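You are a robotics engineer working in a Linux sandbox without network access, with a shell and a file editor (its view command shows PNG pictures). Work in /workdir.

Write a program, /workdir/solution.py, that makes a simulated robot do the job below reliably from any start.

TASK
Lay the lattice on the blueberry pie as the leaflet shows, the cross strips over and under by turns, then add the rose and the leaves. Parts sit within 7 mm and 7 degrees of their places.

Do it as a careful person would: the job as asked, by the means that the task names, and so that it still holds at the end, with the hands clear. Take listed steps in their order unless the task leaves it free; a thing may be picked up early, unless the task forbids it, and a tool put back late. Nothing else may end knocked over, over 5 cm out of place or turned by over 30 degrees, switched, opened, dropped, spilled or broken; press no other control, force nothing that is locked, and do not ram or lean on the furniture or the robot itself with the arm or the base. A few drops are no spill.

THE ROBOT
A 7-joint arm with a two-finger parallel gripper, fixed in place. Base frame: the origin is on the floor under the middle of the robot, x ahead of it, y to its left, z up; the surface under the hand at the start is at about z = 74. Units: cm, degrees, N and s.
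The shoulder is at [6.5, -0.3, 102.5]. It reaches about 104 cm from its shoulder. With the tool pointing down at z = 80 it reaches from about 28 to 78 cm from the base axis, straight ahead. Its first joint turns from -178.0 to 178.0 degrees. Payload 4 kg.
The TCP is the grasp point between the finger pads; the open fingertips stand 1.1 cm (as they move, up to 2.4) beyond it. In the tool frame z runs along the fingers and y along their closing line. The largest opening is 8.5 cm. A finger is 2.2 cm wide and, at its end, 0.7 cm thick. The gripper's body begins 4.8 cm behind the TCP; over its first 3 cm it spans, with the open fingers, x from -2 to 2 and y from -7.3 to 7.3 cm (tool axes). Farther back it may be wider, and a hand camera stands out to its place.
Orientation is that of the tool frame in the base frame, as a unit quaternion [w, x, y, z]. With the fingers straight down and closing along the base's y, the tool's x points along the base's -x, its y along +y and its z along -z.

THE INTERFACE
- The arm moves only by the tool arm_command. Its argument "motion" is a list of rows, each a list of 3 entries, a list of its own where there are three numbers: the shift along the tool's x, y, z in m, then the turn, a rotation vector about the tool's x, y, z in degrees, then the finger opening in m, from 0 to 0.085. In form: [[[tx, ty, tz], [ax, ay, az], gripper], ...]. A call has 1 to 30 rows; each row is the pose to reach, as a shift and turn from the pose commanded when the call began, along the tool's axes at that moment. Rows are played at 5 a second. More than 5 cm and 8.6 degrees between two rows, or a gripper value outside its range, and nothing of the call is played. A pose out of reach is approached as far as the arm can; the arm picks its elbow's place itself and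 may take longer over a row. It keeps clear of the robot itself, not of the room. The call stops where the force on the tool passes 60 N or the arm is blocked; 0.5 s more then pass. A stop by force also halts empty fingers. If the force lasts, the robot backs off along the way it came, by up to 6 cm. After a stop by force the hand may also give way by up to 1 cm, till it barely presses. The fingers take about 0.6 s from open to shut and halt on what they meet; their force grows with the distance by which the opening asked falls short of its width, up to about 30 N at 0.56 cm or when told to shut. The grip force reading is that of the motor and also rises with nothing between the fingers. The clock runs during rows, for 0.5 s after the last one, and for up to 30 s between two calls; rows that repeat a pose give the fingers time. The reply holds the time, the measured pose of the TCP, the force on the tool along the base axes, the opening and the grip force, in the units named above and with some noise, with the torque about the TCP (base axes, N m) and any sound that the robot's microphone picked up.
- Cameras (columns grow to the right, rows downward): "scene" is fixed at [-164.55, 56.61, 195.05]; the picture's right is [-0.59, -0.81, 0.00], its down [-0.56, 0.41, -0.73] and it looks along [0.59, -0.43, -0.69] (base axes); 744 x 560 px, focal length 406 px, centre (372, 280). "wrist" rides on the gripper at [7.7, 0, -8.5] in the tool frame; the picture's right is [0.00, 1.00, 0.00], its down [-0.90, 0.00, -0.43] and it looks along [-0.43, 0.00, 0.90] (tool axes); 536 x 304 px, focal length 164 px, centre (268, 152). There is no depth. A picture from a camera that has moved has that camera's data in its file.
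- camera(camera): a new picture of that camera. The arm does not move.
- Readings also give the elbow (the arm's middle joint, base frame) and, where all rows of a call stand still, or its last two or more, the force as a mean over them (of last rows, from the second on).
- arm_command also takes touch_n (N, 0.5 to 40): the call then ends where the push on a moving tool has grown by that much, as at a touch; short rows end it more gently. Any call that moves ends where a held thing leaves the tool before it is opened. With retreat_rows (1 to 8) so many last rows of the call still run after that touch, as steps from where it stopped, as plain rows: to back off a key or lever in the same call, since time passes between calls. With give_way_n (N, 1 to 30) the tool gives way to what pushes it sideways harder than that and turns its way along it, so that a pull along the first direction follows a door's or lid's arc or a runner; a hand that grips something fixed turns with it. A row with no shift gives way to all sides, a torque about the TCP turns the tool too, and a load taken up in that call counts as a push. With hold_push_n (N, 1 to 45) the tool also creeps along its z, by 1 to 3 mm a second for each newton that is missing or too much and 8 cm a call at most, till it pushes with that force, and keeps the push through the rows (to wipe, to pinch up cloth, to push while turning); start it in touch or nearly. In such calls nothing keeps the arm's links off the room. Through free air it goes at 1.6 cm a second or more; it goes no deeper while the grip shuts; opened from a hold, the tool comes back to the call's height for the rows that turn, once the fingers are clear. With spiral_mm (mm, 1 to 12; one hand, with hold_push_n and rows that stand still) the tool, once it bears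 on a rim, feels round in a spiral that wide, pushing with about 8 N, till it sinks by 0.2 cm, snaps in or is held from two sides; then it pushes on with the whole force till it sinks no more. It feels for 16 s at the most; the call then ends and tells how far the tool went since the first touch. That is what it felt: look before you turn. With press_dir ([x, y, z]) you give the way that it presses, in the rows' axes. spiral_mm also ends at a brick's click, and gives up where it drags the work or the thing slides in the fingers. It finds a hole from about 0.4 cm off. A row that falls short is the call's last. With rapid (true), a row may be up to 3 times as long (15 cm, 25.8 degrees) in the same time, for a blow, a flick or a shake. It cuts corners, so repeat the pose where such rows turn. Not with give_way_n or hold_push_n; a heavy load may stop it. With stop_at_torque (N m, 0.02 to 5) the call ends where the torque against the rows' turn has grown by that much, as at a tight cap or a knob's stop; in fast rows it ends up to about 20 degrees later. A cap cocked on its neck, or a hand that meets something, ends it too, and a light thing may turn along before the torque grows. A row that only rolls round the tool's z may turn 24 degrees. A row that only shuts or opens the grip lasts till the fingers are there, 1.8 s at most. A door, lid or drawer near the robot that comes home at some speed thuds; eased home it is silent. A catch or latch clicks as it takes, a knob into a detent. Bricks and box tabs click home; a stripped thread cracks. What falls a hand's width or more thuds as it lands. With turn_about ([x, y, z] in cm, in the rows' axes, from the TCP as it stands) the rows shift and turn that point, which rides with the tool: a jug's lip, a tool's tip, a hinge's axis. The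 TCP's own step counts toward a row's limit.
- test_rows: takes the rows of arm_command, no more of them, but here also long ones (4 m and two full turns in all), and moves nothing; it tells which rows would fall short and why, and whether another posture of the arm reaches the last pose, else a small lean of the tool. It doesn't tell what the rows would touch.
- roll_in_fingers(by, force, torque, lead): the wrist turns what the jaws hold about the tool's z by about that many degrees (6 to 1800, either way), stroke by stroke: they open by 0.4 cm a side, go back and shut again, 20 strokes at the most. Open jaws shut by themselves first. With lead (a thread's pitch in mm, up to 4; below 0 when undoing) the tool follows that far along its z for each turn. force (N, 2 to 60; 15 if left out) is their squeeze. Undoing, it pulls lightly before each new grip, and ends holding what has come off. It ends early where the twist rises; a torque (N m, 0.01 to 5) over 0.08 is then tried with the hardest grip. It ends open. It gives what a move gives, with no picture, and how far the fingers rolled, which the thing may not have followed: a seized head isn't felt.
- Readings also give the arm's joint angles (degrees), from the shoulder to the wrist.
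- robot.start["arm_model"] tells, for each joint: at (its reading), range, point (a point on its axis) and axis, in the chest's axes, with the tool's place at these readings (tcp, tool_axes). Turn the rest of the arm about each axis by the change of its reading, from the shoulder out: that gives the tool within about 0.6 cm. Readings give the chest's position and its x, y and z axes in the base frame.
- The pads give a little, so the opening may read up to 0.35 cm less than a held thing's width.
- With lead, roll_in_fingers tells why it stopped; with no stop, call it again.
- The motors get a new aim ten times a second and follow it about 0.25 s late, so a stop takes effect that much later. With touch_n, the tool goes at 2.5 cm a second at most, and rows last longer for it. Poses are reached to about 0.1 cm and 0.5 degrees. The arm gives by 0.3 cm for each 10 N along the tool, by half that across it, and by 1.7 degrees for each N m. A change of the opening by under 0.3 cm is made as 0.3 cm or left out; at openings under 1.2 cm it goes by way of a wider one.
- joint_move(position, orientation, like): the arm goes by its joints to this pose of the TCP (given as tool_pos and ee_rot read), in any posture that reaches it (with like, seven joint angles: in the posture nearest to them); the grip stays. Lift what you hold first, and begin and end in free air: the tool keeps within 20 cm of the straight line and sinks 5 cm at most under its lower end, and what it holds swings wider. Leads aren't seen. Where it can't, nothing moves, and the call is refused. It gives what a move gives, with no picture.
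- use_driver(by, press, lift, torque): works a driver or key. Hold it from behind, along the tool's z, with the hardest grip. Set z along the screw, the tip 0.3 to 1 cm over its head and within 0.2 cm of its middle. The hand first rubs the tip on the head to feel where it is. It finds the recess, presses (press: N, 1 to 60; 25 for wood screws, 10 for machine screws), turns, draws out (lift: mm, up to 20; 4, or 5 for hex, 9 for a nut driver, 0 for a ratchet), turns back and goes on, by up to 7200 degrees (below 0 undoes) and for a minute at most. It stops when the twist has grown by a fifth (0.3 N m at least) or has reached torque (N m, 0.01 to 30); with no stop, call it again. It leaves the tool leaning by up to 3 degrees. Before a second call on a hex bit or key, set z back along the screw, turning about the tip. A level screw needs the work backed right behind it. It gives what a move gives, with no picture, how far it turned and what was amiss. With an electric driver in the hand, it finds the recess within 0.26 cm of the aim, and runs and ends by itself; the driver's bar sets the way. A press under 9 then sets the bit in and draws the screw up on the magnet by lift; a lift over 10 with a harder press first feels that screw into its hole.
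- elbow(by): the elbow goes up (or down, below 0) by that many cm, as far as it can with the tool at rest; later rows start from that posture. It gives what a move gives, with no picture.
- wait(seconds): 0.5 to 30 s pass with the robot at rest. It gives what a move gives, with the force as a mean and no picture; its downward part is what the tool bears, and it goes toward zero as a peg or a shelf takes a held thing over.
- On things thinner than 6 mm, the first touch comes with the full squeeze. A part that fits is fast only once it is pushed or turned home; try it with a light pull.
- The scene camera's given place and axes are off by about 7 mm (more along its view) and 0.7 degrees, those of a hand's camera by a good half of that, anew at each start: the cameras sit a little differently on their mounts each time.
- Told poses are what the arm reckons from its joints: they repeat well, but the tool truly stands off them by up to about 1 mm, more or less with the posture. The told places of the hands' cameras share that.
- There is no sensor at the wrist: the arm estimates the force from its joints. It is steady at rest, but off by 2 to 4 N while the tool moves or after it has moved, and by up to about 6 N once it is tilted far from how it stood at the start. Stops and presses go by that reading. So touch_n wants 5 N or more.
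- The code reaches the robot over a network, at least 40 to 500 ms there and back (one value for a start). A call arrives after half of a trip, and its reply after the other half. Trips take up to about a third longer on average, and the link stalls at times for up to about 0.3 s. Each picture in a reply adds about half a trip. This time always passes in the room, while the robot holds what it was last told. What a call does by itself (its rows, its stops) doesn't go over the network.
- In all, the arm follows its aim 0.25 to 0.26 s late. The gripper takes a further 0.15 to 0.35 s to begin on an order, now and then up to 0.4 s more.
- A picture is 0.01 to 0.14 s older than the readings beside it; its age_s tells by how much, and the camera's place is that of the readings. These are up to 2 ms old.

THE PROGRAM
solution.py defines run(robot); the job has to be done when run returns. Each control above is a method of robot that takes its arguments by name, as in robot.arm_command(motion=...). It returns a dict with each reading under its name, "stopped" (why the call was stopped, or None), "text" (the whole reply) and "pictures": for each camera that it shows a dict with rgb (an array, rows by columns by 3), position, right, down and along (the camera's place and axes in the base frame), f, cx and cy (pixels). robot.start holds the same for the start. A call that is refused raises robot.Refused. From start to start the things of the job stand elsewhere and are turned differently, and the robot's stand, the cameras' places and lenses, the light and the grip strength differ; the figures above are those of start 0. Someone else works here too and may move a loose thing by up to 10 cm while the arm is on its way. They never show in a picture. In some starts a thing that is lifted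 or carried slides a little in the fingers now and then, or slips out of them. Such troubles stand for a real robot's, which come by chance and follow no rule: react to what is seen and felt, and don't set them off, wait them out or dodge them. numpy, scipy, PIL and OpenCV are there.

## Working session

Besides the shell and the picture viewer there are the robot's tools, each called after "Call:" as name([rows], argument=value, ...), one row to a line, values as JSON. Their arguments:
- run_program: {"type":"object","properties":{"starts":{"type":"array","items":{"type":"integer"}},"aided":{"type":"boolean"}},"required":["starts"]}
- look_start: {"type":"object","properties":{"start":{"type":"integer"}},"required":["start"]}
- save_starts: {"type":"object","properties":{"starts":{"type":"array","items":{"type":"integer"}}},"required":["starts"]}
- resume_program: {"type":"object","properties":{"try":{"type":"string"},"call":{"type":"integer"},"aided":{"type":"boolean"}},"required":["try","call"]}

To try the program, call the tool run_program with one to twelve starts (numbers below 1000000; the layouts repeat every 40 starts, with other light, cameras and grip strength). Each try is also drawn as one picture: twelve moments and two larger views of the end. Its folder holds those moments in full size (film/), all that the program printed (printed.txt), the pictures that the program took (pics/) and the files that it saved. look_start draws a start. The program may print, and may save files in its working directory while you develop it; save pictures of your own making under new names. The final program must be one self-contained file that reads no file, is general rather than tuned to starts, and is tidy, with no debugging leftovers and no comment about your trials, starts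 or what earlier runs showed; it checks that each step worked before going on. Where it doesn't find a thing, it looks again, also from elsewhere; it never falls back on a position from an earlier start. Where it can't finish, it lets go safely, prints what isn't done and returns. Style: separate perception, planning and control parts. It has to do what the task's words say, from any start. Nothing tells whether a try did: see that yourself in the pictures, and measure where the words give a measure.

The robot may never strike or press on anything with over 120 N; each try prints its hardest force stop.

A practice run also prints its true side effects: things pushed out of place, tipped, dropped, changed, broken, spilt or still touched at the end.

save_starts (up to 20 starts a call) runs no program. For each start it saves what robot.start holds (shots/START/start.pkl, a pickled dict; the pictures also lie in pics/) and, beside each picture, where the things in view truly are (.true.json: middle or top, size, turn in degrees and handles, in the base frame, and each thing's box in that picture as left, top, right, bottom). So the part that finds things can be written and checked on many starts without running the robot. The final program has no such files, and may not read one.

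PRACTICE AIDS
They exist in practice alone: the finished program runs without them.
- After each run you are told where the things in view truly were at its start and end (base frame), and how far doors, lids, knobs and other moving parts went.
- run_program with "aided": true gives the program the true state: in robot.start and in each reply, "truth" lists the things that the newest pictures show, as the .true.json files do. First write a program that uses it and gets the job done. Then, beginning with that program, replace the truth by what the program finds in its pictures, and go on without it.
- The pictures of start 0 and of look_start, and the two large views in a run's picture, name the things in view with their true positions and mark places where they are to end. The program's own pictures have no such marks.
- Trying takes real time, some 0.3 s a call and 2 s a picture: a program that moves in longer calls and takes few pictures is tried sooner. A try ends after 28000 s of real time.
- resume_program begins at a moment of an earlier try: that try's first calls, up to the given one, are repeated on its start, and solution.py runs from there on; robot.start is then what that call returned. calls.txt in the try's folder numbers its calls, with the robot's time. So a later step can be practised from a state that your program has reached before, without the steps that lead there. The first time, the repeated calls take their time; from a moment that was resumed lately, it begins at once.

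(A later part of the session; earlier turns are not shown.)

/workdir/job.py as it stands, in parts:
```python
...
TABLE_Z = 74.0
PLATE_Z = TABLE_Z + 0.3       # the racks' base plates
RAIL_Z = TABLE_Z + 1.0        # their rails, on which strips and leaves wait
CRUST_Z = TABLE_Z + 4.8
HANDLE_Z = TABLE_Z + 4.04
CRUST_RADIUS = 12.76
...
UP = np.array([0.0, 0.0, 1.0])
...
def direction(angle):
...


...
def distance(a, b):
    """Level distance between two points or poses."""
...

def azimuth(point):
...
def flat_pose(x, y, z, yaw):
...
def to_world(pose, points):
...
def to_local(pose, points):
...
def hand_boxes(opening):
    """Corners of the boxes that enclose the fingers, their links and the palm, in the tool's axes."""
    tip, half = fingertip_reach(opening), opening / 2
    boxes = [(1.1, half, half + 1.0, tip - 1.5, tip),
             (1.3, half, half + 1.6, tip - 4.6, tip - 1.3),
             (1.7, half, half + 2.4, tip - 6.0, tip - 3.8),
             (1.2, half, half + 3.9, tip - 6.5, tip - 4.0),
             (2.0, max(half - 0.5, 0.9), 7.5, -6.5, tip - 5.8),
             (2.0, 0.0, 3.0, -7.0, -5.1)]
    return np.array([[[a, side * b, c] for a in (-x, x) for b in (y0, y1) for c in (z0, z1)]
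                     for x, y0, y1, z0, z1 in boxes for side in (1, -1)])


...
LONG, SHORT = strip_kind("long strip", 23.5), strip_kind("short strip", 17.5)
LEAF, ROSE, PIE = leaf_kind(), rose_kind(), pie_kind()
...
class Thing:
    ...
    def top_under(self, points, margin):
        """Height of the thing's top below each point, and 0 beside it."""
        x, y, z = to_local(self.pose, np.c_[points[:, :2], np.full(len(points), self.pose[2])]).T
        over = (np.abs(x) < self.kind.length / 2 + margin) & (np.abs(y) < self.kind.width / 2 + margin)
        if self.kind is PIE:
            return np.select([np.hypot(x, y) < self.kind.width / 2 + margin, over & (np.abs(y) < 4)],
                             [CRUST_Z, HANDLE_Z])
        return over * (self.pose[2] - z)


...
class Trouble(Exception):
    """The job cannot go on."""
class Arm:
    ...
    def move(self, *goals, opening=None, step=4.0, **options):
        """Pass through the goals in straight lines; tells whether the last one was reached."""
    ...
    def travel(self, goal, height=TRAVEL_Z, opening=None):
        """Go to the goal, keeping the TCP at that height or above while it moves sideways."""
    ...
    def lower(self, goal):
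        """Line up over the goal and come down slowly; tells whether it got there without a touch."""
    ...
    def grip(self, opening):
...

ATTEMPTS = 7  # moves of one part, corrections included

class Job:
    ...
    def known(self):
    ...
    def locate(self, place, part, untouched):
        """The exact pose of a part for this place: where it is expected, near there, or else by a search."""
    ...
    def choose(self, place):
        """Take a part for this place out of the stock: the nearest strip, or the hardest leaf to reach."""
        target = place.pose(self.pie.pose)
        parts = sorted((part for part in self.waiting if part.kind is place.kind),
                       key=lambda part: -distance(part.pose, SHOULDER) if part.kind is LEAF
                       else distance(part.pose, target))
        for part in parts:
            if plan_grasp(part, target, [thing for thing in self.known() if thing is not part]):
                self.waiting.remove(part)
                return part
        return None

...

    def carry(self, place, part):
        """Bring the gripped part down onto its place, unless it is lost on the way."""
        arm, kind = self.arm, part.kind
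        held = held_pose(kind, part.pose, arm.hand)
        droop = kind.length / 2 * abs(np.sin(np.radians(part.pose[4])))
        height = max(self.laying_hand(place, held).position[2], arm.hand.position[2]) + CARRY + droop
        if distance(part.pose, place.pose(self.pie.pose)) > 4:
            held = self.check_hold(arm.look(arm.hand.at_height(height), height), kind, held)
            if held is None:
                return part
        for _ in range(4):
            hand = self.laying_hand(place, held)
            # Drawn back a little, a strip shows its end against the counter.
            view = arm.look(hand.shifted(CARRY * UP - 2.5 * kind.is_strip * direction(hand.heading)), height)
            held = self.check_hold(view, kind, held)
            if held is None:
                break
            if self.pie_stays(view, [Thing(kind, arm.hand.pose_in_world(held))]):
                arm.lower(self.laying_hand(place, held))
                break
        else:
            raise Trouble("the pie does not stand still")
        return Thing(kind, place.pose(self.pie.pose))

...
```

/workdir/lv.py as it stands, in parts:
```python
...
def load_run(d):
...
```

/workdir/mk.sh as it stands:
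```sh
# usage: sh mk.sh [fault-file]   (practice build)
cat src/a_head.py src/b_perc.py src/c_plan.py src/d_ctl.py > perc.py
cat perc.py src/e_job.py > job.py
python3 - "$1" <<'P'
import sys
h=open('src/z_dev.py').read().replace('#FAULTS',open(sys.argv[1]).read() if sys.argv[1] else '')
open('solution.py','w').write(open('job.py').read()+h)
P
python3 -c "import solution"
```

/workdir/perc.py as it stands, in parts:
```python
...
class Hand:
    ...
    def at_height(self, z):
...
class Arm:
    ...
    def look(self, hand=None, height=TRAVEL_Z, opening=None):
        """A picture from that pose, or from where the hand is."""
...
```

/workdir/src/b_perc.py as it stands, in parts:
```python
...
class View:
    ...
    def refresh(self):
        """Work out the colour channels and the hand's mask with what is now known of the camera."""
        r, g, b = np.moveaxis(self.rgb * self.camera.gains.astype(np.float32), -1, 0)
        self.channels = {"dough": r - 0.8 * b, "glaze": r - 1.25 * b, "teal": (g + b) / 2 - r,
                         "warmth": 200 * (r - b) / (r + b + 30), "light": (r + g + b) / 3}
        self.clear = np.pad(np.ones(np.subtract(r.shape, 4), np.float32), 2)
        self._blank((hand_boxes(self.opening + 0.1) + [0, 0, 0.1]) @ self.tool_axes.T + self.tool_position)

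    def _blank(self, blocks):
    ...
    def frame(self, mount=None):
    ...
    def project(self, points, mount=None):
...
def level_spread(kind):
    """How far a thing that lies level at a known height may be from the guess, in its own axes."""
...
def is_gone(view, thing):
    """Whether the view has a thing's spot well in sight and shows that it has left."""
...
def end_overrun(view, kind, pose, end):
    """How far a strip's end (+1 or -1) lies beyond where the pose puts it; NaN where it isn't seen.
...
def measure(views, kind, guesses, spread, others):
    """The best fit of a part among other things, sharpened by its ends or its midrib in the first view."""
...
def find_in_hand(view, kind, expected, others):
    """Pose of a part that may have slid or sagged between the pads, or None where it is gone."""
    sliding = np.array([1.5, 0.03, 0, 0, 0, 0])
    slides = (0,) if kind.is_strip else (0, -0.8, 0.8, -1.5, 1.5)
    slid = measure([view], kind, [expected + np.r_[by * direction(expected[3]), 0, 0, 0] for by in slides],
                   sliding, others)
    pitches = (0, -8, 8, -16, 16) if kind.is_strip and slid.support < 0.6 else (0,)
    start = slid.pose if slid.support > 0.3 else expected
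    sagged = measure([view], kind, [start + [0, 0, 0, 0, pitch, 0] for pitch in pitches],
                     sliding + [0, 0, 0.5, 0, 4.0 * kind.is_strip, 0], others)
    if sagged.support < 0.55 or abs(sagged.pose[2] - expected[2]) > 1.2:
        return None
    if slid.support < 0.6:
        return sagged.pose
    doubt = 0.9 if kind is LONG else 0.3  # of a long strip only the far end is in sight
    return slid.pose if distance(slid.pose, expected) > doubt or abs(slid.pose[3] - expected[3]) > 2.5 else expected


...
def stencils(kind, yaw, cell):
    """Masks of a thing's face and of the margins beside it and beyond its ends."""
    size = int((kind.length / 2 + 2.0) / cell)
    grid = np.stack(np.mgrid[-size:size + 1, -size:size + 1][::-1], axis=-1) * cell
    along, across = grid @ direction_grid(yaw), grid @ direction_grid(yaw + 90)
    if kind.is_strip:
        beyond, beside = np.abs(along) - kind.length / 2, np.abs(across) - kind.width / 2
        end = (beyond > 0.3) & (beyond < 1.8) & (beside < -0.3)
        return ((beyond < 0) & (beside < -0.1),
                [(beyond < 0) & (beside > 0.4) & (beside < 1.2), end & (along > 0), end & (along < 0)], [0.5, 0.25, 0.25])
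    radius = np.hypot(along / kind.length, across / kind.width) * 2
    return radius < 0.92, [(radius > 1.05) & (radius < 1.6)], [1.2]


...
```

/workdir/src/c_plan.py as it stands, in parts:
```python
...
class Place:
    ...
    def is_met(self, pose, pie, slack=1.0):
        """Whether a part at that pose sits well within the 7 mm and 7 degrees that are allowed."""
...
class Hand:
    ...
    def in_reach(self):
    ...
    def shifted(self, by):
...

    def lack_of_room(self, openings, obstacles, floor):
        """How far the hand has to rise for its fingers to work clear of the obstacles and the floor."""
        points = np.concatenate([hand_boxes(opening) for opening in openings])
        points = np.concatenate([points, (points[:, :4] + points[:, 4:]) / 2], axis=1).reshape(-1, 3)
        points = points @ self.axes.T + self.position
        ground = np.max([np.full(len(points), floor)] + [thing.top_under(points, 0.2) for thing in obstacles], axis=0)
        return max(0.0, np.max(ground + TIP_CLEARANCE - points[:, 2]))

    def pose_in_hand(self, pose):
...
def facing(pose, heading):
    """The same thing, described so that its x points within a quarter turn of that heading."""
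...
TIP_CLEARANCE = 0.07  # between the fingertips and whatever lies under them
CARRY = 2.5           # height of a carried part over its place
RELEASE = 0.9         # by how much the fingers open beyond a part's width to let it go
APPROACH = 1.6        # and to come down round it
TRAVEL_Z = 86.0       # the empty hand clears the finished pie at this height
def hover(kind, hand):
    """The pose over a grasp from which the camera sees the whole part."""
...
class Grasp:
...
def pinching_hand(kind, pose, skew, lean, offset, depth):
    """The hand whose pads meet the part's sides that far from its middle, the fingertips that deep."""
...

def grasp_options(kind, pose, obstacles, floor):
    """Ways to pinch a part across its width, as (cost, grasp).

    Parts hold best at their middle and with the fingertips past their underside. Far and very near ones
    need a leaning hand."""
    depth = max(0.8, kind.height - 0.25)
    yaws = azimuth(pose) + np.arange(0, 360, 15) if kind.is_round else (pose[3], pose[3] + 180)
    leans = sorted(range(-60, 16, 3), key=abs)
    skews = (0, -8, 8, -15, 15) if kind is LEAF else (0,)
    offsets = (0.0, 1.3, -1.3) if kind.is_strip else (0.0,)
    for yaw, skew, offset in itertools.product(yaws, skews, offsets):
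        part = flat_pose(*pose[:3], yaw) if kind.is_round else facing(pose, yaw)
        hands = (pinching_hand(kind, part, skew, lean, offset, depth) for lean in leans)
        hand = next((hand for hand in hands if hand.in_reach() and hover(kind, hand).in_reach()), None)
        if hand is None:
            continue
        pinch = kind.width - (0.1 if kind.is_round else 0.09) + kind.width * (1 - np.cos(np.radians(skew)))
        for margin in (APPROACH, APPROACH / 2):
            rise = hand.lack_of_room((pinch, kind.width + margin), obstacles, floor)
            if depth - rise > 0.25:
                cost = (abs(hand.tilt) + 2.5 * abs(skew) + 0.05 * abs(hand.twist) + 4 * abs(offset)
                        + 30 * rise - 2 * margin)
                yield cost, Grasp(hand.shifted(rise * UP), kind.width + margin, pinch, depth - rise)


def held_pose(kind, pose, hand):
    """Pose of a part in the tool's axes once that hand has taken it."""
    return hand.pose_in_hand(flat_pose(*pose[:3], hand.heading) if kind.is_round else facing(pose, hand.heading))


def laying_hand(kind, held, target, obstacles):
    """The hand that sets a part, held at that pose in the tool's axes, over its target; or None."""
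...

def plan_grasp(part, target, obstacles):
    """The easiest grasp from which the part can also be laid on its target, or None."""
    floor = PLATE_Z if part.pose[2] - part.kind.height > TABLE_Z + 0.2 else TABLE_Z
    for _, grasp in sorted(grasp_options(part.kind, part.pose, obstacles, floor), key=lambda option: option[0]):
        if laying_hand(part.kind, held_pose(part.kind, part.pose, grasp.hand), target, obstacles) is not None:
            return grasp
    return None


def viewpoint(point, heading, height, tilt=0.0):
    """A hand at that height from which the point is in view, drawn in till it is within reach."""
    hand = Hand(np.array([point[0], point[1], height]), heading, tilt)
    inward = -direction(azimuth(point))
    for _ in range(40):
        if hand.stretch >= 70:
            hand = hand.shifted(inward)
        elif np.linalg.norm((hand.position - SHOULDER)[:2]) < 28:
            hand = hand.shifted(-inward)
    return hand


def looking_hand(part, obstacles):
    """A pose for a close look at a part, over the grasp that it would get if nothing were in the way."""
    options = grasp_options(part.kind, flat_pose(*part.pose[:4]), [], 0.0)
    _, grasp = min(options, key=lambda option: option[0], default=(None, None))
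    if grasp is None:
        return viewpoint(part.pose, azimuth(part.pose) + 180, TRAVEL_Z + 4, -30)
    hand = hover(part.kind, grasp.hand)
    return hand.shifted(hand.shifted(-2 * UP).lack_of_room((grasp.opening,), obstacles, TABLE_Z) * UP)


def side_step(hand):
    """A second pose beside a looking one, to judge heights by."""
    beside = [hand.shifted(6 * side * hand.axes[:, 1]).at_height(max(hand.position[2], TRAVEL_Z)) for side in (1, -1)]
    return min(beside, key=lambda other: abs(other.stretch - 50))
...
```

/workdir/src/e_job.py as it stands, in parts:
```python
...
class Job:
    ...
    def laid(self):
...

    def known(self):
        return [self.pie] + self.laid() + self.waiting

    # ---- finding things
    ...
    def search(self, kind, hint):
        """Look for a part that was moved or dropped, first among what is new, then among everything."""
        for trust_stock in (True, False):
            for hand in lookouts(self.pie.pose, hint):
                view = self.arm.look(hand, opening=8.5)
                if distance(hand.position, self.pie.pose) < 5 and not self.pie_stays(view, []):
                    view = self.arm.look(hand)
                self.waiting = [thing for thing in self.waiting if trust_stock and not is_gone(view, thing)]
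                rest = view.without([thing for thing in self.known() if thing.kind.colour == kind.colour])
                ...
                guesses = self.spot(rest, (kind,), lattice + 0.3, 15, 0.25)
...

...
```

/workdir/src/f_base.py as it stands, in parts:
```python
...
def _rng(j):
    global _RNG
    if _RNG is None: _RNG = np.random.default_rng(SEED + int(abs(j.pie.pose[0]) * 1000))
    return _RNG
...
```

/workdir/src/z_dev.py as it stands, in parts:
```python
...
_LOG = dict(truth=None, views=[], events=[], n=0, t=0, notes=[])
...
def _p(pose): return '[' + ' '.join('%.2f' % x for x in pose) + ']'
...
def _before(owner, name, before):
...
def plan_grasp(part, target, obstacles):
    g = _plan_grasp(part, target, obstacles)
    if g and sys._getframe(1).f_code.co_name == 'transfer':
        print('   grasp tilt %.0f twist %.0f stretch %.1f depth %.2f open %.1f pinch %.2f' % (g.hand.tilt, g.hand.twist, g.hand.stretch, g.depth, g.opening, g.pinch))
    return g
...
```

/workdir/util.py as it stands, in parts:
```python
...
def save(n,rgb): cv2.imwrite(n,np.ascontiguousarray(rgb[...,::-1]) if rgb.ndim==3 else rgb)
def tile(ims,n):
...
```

```bash
cd /workdir && grep -A4 'hand #42' runs/017_start573/log.txt | cut -c1-140; rm -rf src_v17 && cp -r src src_v17 && cp job.py job_v17.py && python3 - <<'E'
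def sub(p,old,new):
    s=open(p).read(); assert s.count(old)==1,(p,old,s.count(old)); open(p,'w').write(s.replace(old,new))
A,B,C,E='src/a_head.py','src/b_perc.py','src/c_plan.py','src/e_job.py'
sub(A,"boxes = [(1.1, half, half + 1.0, tip - 1.5, tip),","boxes = [(1.1, half, half + 0.8, tip - 1.5, tip),")
sub(A,"""            return np.select([np.hypot(x, y) < self.kind.width / 2 + margin, over & (np.abs(y) < 4)],
                             [CRUST_Z, HANDLE_Z])
        return over * (self.pose[2] - z)
""","""            radius = np.hypot(x, y) - margin
            dish = (radius < self.kind.width / 2) | over & (np.abs(y) < 4)
            return np.select([radius < CRUST_RADIUS + 0.15, dish], [CRUST_Z, HANDLE_Z])
        return over * (self.pose[2] - z)


def ground_under(points, things, floor, margin):
    \"\"\"Height of the highest thing, or else of the floor, below each point.\"\"\"
    return np.max([np.full(len(points), floor)] + [thing.top_under(points, margin) for thing in things], axis=0)
""")
sub(B,"""        self._blank((hand_boxes(self.opening + 0.1) + [0, 0, 0.1]) @ self.tool_axes.T + self.tool_position)
""","""        for wider in (0.1, 0.5):
            self._blank((hand_boxes(self.opening + wider) + [0, 0, 0.1]) @ self.tool_axes.T + self.tool_position)
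""")
sub(B,"""        return ((beyond < 0) & (beside < -0.1),
                [(beyond < 0) & (beside > 0.4) & (beside < 1.2), end & (along > 0), end & (along < 0)], [0.5, 0.25, 0.25])
""","""        sides = (beyond < 0) & (beside > 0.4) & (beside < 1.2)
        return (beyond < 0) & (beside < -0.1), [sides, end & (along > 0), end & (along < 0)], [0.5, 0.25, 0.25]
""")
sub(C,"def lack_of_room(self, openings, obstacles, floor):","def lack_of_room(self, openings, obstacles, floor, margin=0.35):")
sub(C,"""        ground = np.max([np.full(len(points), floor)] + [thing.top_under(points, 0.2) for thing in obstacles], axis=0)
        return max(0.0, np.max(ground + TIP_CLEARANCE - points[:, 2]))
""","""        return max(0.0, np.max(ground_under(points, obstacles, floor, margin) + TIP_CLEARANCE - points[:, 2]))
""")
s=open(C).read()
i,j=s.index('def grasp_options'),s.index('def held_pose')
s=s[:i]+'''def floor_under(part):
    return PLATE_Z if part.pose[2] - part.kind.height > TABLE_Z + 0.2 else TABLE_Z


def grasps(part, obstacles, offsets=(0.0,)):
    """Ways to pinch a part across its width at these distances from its middle, the best first.

    Parts hold best at their middle and with the fingertips past their underside. Far and very near ones
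    need a leaning hand."""
    kind, options = part.kind, []
    depth = max(0.8, kind.height - 0.25)
    yaws = azimuth(part.pose) + np.arange(0, 360, 15) if kind.is_round else (part.pose[3], part.pose[3] + 180)
    leans = sorted(range(-60, 16, 3), key=abs)
    skews = (0, -8, 8, -15, 15) if kind is LEAF else (0,)
    for yaw, skew, offset in itertools.product(yaws, skews, offsets):
        pose = flat_pose(*part.pose[:3], yaw) if kind.is_round else facing(part.pose, yaw)
        hands = (pinching_hand(kind, pose, skew, lean, offset, depth) for lean in leans)
        hand = next((hand for hand in hands if hand.in_reach() and hover(kind, hand).in_reach()), None)
        if hand is None:
            continue
        pinch = kind.width - (0.1 if kind.is_round else 0.09) + kind.width * (1 - np.cos(np.radians(skew)))
        for play in (APPROACH, 0.8, 0.45):
            rise = hand.lack_of_room((pinch, kind.width + play), obstacles, floor_under(part), margin=play / 4)
            if depth - rise > 0.25:
                cost = (abs(hand.tilt) + 2.5 * abs(skew) + 0.05 * abs(hand.twist) + 4 * abs(offset)
                        + 30 * rise + 3 / play)
                options.append((cost, Grasp(hand.shifted(rise * UP), kind.width + play, pinch, depth - rise)))
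    return [grasp for _, grasp in sorted(options, key=lambda option: option[0])]


'''+s[j:]
i,j=s.index('def plan_grasp'),s.index('def viewpoint')
s=s[:i]+'''def plan_grasp(part, target, obstacles):
    """The best grasp from which the part can also be laid on its target, or None."""
    for grasp in grasps(part, obstacles, (0.0, -0.7, 0.7, -1.3, 1.3) if part.kind.is_strip else (0.0,)):
        if laying_hand(part.kind, held_pose(part.kind, part.pose, grasp.hand), target, obstacles) is not None:
            return grasp
    return None


def settled(strip, shift, obstacles):
    """A strip after a level shift, resting on whatever is under it there."""
    pose = flat_pose(*strip.pose[:3] + shift, strip.pose[3])
    face = itertools.product(np.linspace(-0.5, 0.5, 25) * strip.kind.length, (-1.0, 0.0, 1.0), (0.0,))
    floor = min(RAIL_Z, strip.pose[2] - strip.kind.height)
    pose[2] = ground_under(to_world(pose, list(face)), obstacles, floor, 0.0).max() + strip.kind.height
    return Thing(strip.kind, pose)


def plan_shove(strip, target, obstacles):
    """For a strip that is hemmed in at its middle: a hold nearer an end, and the least sideways shift
    after which it can be grasped; or None."""
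    if not strip.kind.is_strip:
        return None
    holds = grasps(strip, obstacles, np.linspace(-0.5, 0.5, 21) * (strip.kind.length - 0.6))
    for way, side in itertools.product(np.arange(0.4, 4.5, 0.2), (1, -1)):
        shift = way * side * direction(strip.pose[3] + 90)
        hold = next((hold for hold in holds if hold.hand.shifted(shift).lack_of_room(
            (hold.opening,), obstacles, floor_under(strip), margin=0.1) < 0.05), None)
        moved = settled(strip, shift, obstacles)
        if hold and moved.pose[2] < strip.pose[2] + 0.3 and plan_grasp(moved, target, obstacles):
            return hold, shift
    return None


'''+s[j:]
open(C,'w').write(s)
sub(C,"""    options = grasp_options(part.kind, flat_pose(*part.pose[:4]), [], 0.0)
    _, grasp = min(options, key=lambda option: option[0], default=(None, None))
    if grasp is None:
        return viewpoint(part.pose, azimuth(part.pose) + 180, TRAVEL_Z + 4, -30)
    hand = hover(part.kind, grasp.hand)
    return hand.shifted(hand.shifted(-2 * UP).lack_of_room((grasp.opening,), obstacles, TABLE_Z) * UP)
""","""    options = grasps(Thing(part.kind, flat_pose(*part.pose[:4])), [])
    if not options:
        return viewpoint(part.pose, azimuth(part.pose) + 180, TRAVEL_Z + 4, -30)
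    hand = hover(part.kind, options[0].hand)
    return hand.shifted(hand.shifted(-2 * UP).lack_of_room((options[0].opening,), obstacles, TABLE_Z) * UP)
""")
s=open(E).read()
i,j=s.index('        for part in parts:\n            if plan_grasp'),s.index('    def carry')
s=s[:i]+'''        for plan, part in itertools.product((plan_grasp, plan_shove), parts):
            if plan(part, target, [thing for thing in self.known() if thing is not part]):
                self.waiting.remove(part)
                return part
        return None

    # ---- moving things

    def put_in_place(self, place, part):
        """Move a part till a look shows it on its place."""
        for attempt in range(ATTEMPTS + 1):
            part = self.locate(place, part, untouched=attempt == 0)
            if place.is_met(part.pose, self.pie.pose, slack=1.0 if attempt < 3 else 1.3):
                self.done.append(place)
                return
            if attempt < ATTEMPTS:
                part = self.advance(place, part, firmer=0.01 * min(attempt, 2))
        raise Trouble(f"the {place.name} will not stay on its place")

    def advance(self, place, part, firmer):
        """One move toward filling the place; gives the part, and the spot, to look at next."""
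        target = place.pose(self.pie.pose)
        if grasp := plan_grasp(part, target, self.known()):
            return self.transfer(place, part, grasp, firmer)
        if shove := plan_shove(part, target, self.known()):
            return self.shove(part, *shove)
        self.waiting.append(part)
        if distance(part.pose, self.pie.pose) > PIE.length / 2 and (other := self.choose(place)):
            return other
        raise Trouble(f"the fingers cannot get at the {part.kind.name}")

    def straddle(self, grasp):
        """Bring the open fingers down on both sides of a part; tells whether they got deep enough."""
        arm = self.arm
        if abs(grasp.opening - arm.opening) > 0.1:
            arm.grip(grasp.opening)
        if arm.lower(grasp.hand):
            return True
        arm.rise(0.2)
        return grasp.depth - (arm.hand.position[2] - grasp.hand.position[2]) > 0.2

    def shove(self, strip, hold, shift):
        """Slide a strip sideways between fingers that don't squeeze it."""
        arm = self.arm
        if not self.straddle(hold):
            return strip
        arm.grip(strip.kind.width + 0.08)
        before = arm.hand
        arm.move(before.shifted(shift), step=0.3, touch_n=6)
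        arm.grip(hold.opening)
        return Thing(strip.kind, np.r_[strip.pose[:3] + arm.hand.position - before.position, strip.pose[3:]])

    def transfer(self, place, part, grasp, firmer):
        """Take the part and lay it on its place; where that can't be done, it is set down again."""
        arm = self.arm
        if not self.straddle(grasp):
            return part
        arm.grip(grasp.pinch - firmer)
        source = arm.hand
        try:
            return self.carry(place, part)
        except (Trouble, self.robot.Refused):
            arm.travel(source.shifted(CARRY * UP))
            arm.lower(source)
            raise
        finally:
            arm.grip(part.kind.width + RELEASE)

'''+s[j:]
open(E,'w').write(s)
sub(E,"ATTEMPTS = 7 ","ATTEMPTS = 9 ")
Z='src/z_dev.py'
sub(Z,"if g and sys._getframe(1).f_code.co_name == 'transfer':","if g and sys._getframe(1).f_code.co_name == 'advance':")
sub(Z,"#FAULTS","""_before(Job, 'shove', lambda j, s, h, by: (print('   SHOVE', _p(by), 'at', _p(to_local(s.pose, h.hand.position)), 'open %.2f depth %.2f' % (h.opening, h.depth), 'from', _p(to_local(j.pie.pose, s.pose[:3]))), _LOG['notes'].append('shove')))
#FAULTS""")
E
sh mk.sh && cat t17.py && cat > t23.py <<'E'
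from lv import *
import time
K={k.name:k for k in (LONG,SHORT,LEAF,ROSE,PIE)}
for s in (0,3,7,9,18,19):
    L=load_run(f'015_start{s}')
    e=L['events'][-1]; part=Thing(K[e[2]],e[3]); obs=[Thing(K[n],p) for n,p in e[5]]
    tgt=flat_pose(*L['pie'][:2],79.8,L['pie'][3])
    t=time.time(); g=plan_grasp(part,tgt,obs); sh=None if g else plan_shove(part,tgt,obs)
    print(s,to_local(obs[0].pose,part.pose[:3]).round(2), g and (round(g.opening,2),round(g.depth,2),to_local(part.pose,g.hand.position).round(1)), sh and (round(sh[0].opening,2),round(sh[0].depth,2),to_local(part.pose,sh[0].hand.position).round(1),sh[1].round(2)),'%.1fs'%(time.time()-t))
E
python3 t23.py
```

```text
   hand #42 SLID [0.97 -0.02 0.00 0.00 0.00 0.00] | exp true ? f0.6
   hand #43 same | exp true ? f0.6
   locate #44 [50.47 15.90 80.30 180.04 0.00 0.00] sup 0.81/63 true ?
   EXAMINE [50.47 15.90 80.30 180.04 0.00 0.00]
   examine #45,46 [50.50 15.88 80.38 180.04 0.05 0.00] sup 0.88/89 true ?
from job import *
import json,glob,time
from t13 import pie_of
K={'long':LONG,'short':SHORT,'pastry leaf':LEAF}
class R: start=dict(ee_rot=[0,0,1,0],tool_pos=[30,0,100],gripper_width=8.5)
for d in sorted(glob.glob('runs/01[12]_*')+glob.glob('runs/007_start[03678]')):
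    i=int(d.split('start')[1]); T=json.load(open(glob.glob(f'shots/{i}/pics/*scene*.true.json')[0]))['things']
    j=Job(R); j.pie=Thing(PIE,pie_of(d)); t0=time.time()
    j.waiting=[Thing(k,flat_pose(*t['centre'][:2],75.5,t['yaw'])) for t in T for n,k in K.items() if t['name'].startswith(n)]+[Thing(ROSE,flat_pose(*to_world(j.pie.pose,[0,18,0])[:2],75.4,0))]
    out=[]
    for pl in leaflet_places():
        p=j.choose(pl)
        if p is None: out.append('NONE'); continue
        tg=pl.pose(j.pie.pose); g=plan_grasp(p,tg,j.known()); h=held_pose(p.kind,p.pose,g.hand); l=laying_hand(p.kind,h,tg,j.known())
        drop=l.pose_in_world(h)[2]-tg[2]; g2=plan_grasp(Thing(p.kind,tg),tg,j.known())
        if g.hand.tilt or p.kind is ROSE or g.depth<.79 or not g2 or abs(drop-.37)>.02 or g2.depth<.42: out.append('%s t%d s%d d%.2f dr%.2f re%s'%(p.kind.name[:2],g.hand.tilt,wrap(g.hand.heading-p.pose[3],180)*(p.kind is LEAF),g.depth,drop,g2 and round(g2.depth,2)))
        j.done.append(pl)
    print(i,round(time.time()-t0,1),' | '.join(out))
0 [32.52  5.22 -3.23] None None 0.1s
3 [15.25  0.99 -0.21] (2.65, np.float64(0.47), array([-0. , -0. ,  1.9])) None 0.0s
7 [ 7.13 -7.4   1.29] None (3.8, np.float64(0.27), array([-1.7,  0. ,  2.1]), array([-0.33, -0.22,  0.  ])) 0.1s
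9 [-22.92   2.74  -3.04] None (3.8, 0.8, array([8.5, 0. , 1.6]), array([-0.01,  0.4 ,  0.  ])) 0.1s
18 [13.39 -1.6  -0.14] None (3.0, 0.8, array([7.6, 0. , 1.6]), array([-1.19,  1.35,  0.  ])) 0.2s
19 [14.   -0.67  0.19] None (3.0, 0.8, array([-6.8,  0. ,  1.6]), array([ 0.01,  1.2 , -0.  ])) 0.2s
```

```bash
cd /workdir && cat > t24.py <<'E'
from lv import *
ims=[]
for d,i in (('017_start573',42),('016_start40',42),('016_start450',22),('016_start409',42),('016_start286',18),('016_start204',28)):
    L=load_run(d); e=[e for e in L['events'] if e[0]=='hand' and e[1]==[i]][0]
    v=L['V'](i); pose=e[4][0]
    side=np.sign(to_local(pose,v.frame()[0])[0])
    c=to_world(pose,[-side*11.75,0,0]); q=v.project(c)
    im=np.clip(v.rgb,0,255).astype(np.uint8)
    x0,y0=int(q[0])-40,min(int(q[1])-35,304-60)
    big=cv2.resize(im[y0:y0+60,x0:x0+80],None,fx=5,fy=5,interpolation=cv2.INTER_CUBIC)
    for k in (0,1,-1):
      for y in (-1.5,1.5):
        p=(v.project(to_world(pose,[-side*(11.75+k),y,0]))-[x0,y0]+.5)*5
        cv2.circle(big,tuple(int(a) for a in p),2,(255,0,0) if k==0 else (0,0,255),-1)
    ims.append(big)
    print(d,i,q.round(1),end_overrun(v,LONG,pose,-side))
save('v/far.png',tile(ims,3))
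E
python3 t24.py
```

```text
017_start573 42 [270.5 272. ] nan
016_start40 42 [265.3 277.3] nan
016_start450 22 [263.6 274.1] nan
016_start409 42 [267.7 275.3] nan
016_start286 18 [266.2 270.7] nan
016_start204 28 [265.9 274.1] nan
```

View /workdir/v/far.png

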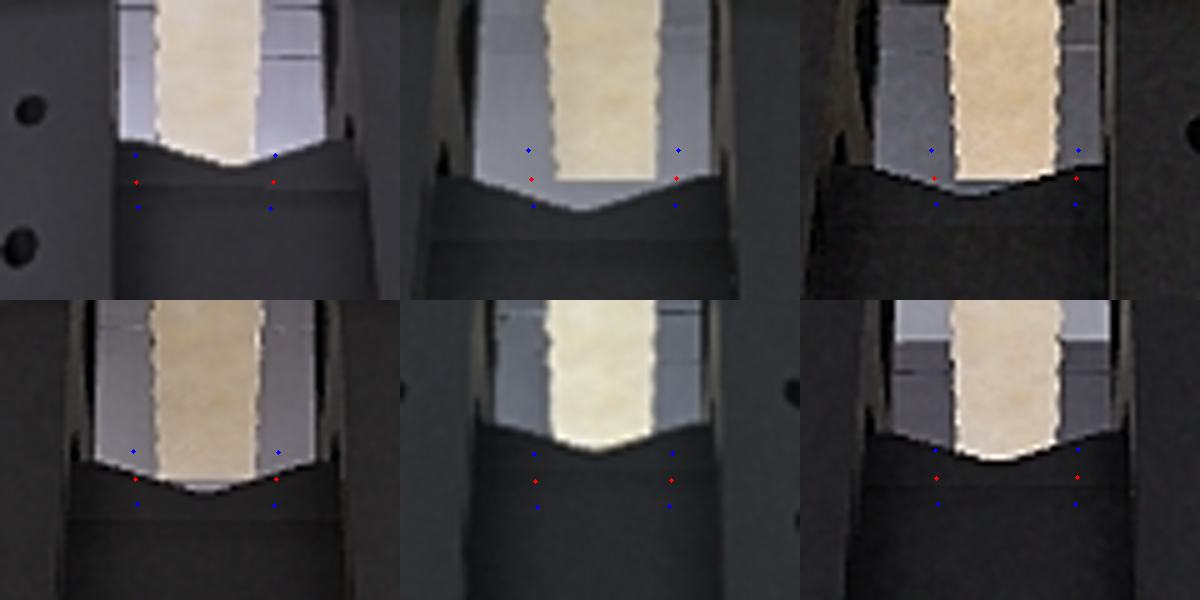

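```bash
cd /workdir && cat > sub.py <<'E'
def sub(p,old,new):
    s=open(p).read(); assert s.count(old)==1,(p,old,s.count(old)); open(p,'w').write(s.replace(old,new))
def between(p,a,b,new):
    s=open(p).read(); i=s.index(a); j=s.index(b,i); open(p,'w').write(s[:i]+new+s[j:])
A,B,C,D,E,Z=['src/%s.py'%n for n in 'a_head b_perc c_plan d_ctl e_job z_dev'.split()]
E
python3 - <<'E'
from sub import *
sub(B,"""    sliding = np.array([1.5, 0.03, 0, 0, 0, 0])
""","""    sliding = np.array([0 if kind.is_strip else 1.5, 0.03, 0, 0, 0, 0])  # a strip's slide shows only at its ends
""")
sub(B,"""    doubt = 0.9 if kind is LONG else 0.3  # of a long strip only the far end is in sight
    return slid.pose if distance(slid.pose, expected) > doubt or""","""    return slid.pose if distance(slid.pose, expected) > 0.3 or""")
between(C,'def settled','def viewpoint','''def settled(strip, shift, obstacles):
    """A strip after a level shift, resting on whatever is under it there; None if it would lean on an edge."""
    pose = flat_pose(*strip.pose[:3] + shift, strip.pose[3])
    floor = min(RAIL_Z, strip.pose[2] - strip.kind.height)
    spine = np.linspace(-0.5, 0.5, 25)[:, None] * [strip.kind.length, 0, 0]
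    left, middle, right = (ground_under(to_world(pose, spine + [0, y, 0]), obstacles, floor, 0.0).max()
                           for y in (1.1, 0.0, -1.1))
    pose[2] = middle + strip.kind.height
    return Thing(strip.kind, pose) if max(left, right) < middle + 0.15 else None


def plan_shove(strip, target, obstacles):
    """For a strip that is hemmed in at its middle: a hold nearer an end, and the least sideways shift
    after which it can be grasped; or None."""
    holds = grasps(strip, obstacles, np.linspace(-0.5, 0.5, 21) * (strip.kind.length - 0.6))
    for way, side in itertools.product(np.arange(0.6, 4.5, 0.2), (1, -1)):
        shift = way * side * direction(strip.pose[3] + 90)
        moved = settled(strip, shift, obstacles)
        if moved and moved.pose[2] < strip.pose[2] + 0.3 and plan_grasp(moved, target, obstacles):
            for hold in holds:
                if hold.hand.shifted(shift).lack_of_room((hold.opening,), obstacles, floor_under(strip), 0.1) < 0.05:
                    return hold, shift
    return None


''')
between(E,'        for plan, part in itertools','    # ---- moving things','''        free = (part for part in parts if plan_grasp(part, target, self.known(but=part)))
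        part = next(itertools.chain(free, parts), None)
        self.waiting = [thing for thing in self.waiting if thing is not part]
        return part

''')
sub(E,"""    def known(self):
        return [self.pie] + self.laid() + self.waiting
""","""    def known(self, but=None):
        return [self.pie] + self.laid() + [thing for thing in self.waiting if thing is not but]
""")
between(E,'    def advance','    def straddle','''    def advance(self, place, part, firmer):
        """One move toward filling the place; gives the spot where the part should be looked for next."""
        target = place.pose(self.pie.pose)
        if grasp := plan_grasp(part, target, self.known()):
            return self.transfer(place, part, grasp, firmer)
        if not self.make_room(part, target):
            self.waiting.append(part)
            raise Trouble(f"the fingers cannot get at the {part.kind.name}")
        return part

    def make_room(self, part, target):
        """Shove a part that is hemmed in, or else a waiting strip that it lies against; tells whether one moved."""
        view = self.arm.look()
        neighbours = [thing for thing in self.waiting if thing.kind.is_strip and distance(thing.pose, part.pose) < 12]
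        for strip in neighbours:
            fit = measure([view], strip.kind, [strip.pose], level_spread(strip.kind), self.known(but=strip) + [part])
            strip.pose = fit.pose if fit.support > 0.7 else strip.pose
        for strip in [part] * part.kind.is_strip + neighbours:
            others = self.known(but=strip) + [part] * (strip is not part)
            if not plan_grasp(strip, target, others) and (shove := plan_shove(strip, target, others)):
                self.shove(strip, *shove)
                return True
        return False

''')
between(E,'    def straddle','    def transfer','''    def straddle(self, grasp):
        """Bring the open fingers down on both sides of a part; tells whether they got deep enough."""
        arm = self.arm
        arm.travel(grasp.hand.at_height(max(arm.hand.position[2], grasp.hand.position[2] + 3)), 0, grasp.opening)
        if arm.lower(grasp.hand):
            return True
        arm.rise(0.2)
        return grasp.depth - (arm.hand.position[2] - grasp.hand.position[2]) > 0.2

    def shove(self, strip, hold, shift):
        """Slide a strip sideways between fingers that don't squeeze it."""
        arm = self.arm
        if self.straddle(hold):
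            arm.grip(strip.kind.width + 0.08)
            before = arm.hand
            arm.move(before.shifted(shift), step=0.3, touch_n=6)
            arm.grip(hold.opening)
            strip.pose = strip.pose + np.r_[arm.hand.position - before.position, 0, 0, 0]

''')
sub(E,"""        for trust_stock in (True, False):
            for hand in""","""        for trust_stock in (True, False):
            self.waiting = [thing for thing in self.waiting if trust_stock or thing.kind is not kind]
            for hand in""")
sub(E,"self.waiting if trust_stock and not is_gone(view, thing)]","self.waiting if not is_gone(view, thing)]")
E
sh mk.sh && python3 t23.py && sed -n '/def straddle/,/def shove/p' src/e_job.py
```

```text
0 [32.52  5.22 -3.23] None None 0.5s
3 [15.25  0.99 -0.21] (2.65, np.float64(0.47), array([-0. , -0. ,  1.9])) None 0.0s
7 [ 7.13 -7.4   1.29] None (3.8, np.float64(0.27), array([-1.7,  0. ,  2.1]), array([-0.5 , -0.33,  0.  ])) 0.1s
9 [-22.92   2.74  -3.04] None (3.8, 0.8, array([8.5, 0. , 1.6]), array([-0.03,  0.8 ,  0.  ])) 0.1s
18 [13.39 -1.6  -0.14] None (3.0, 0.8, array([7.6, 0. , 1.6]), array([-1.19,  1.35,  0.  ])) 0.2s
19 [14.   -0.67  0.19] None (3.0, 0.8, array([-6.8,  0. ,  1.6]), array([ 0.01,  1.2 , -0.  ])) 0.1s
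    def straddle(self, grasp):
        """Bring the open fingers down on both sides of a part; tells whether they got deep enough."""
        arm = self.arm
        arm.travel(grasp.hand.at_height(max(arm.hand.position[2], grasp.hand.position[2] + 3)), 0, grasp.opening)
        if arm.lower(grasp.hand):
            return True
        arm.rise(0.2)
        return grasp.depth - (arm.hand.position[2] - grasp.hand.position[2]) > 0.2

    def shove(self, strip, hold, shift):
```

```bash
cd /workdir && python3 - <<'E'
from sub import *
sub(E,"""        arm.travel(grasp.hand.at_height(max(arm.hand.position[2], grasp.hand.position[2] + 3)), 0, grasp.opening)
""","""        if abs(grasp.opening - arm.opening) > 0.1:
            arm.grip(grasp.opening)
""")
sub(C,"""    left, middle, right = (ground_under(to_world(pose, spine + [0, y, 0]), obstacles, floor, 0.0).max()
                           for y in (1.1, 0.0, -1.1))
""","""    left, middle, right = (ground_under(to_world(pose, spine + [0, y, 0]), obstacles, floor, -0.3).max()
                           for y in (1.4, 0.0, -1.4))
""")
s=open('src/f_base.py').read()
s=s.replace("SEED + int(abs(j.pie.pose[0]) * 1000)","SEED + int(round(j.pie.pose[0] / 1.7)) * 100 + abs(int(round(j.pie.pose[1] / 1.7))) + int(abs(j.arm.camera.gains[0] * 20)) * 10000")
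open('src/f_base.py','w').write(s)
E
cat > fault.sh <<'E'
# usage: sh fault.sh 'SEED=..; DROP_AT=..; RATES=..'
(echo "$1"; cat src/f_base.py) > src/f_now.py && sh mk.sh src/f_now.py
E
sh fault.sh "SEED=2; DROP_AT=(0.1,0.95); RATES=dict(strip=dict(drop=.25),deco=dict(drop=.5))" && python3 t23.py
```

```text
0 [32.52  5.22 -3.23] None None 0.5s
3 [15.25  0.99 -0.21] (2.65, np.float64(0.47), array([-0. , -0. ,  1.9])) None 0.0s
7 [ 7.13 -7.4   1.29] None (3.8, np.float64(0.27), array([-1.7,  0. ,  2.1]), array([-0.5 , -0.33,  0.  ])) 0.1s
9 [-22.92   2.74  -3.04] None (3.8, 0.8, array([8.5, 0. , 1.6]), array([-0.03,  1.  ,  0.  ])) 0.1s
18 [13.39 -1.6  -0.14] None (3.0, 0.8, array([7.6, 0. , 1.6]), array([-1.19,  1.35,  0.  ])) 0.2s
19 [14.   -0.67  0.19] None (3.0, 0.8, array([-6.8,  0. ,  1.6]), array([ 0.01,  1.2 , -0.  ])) 0.2s
```

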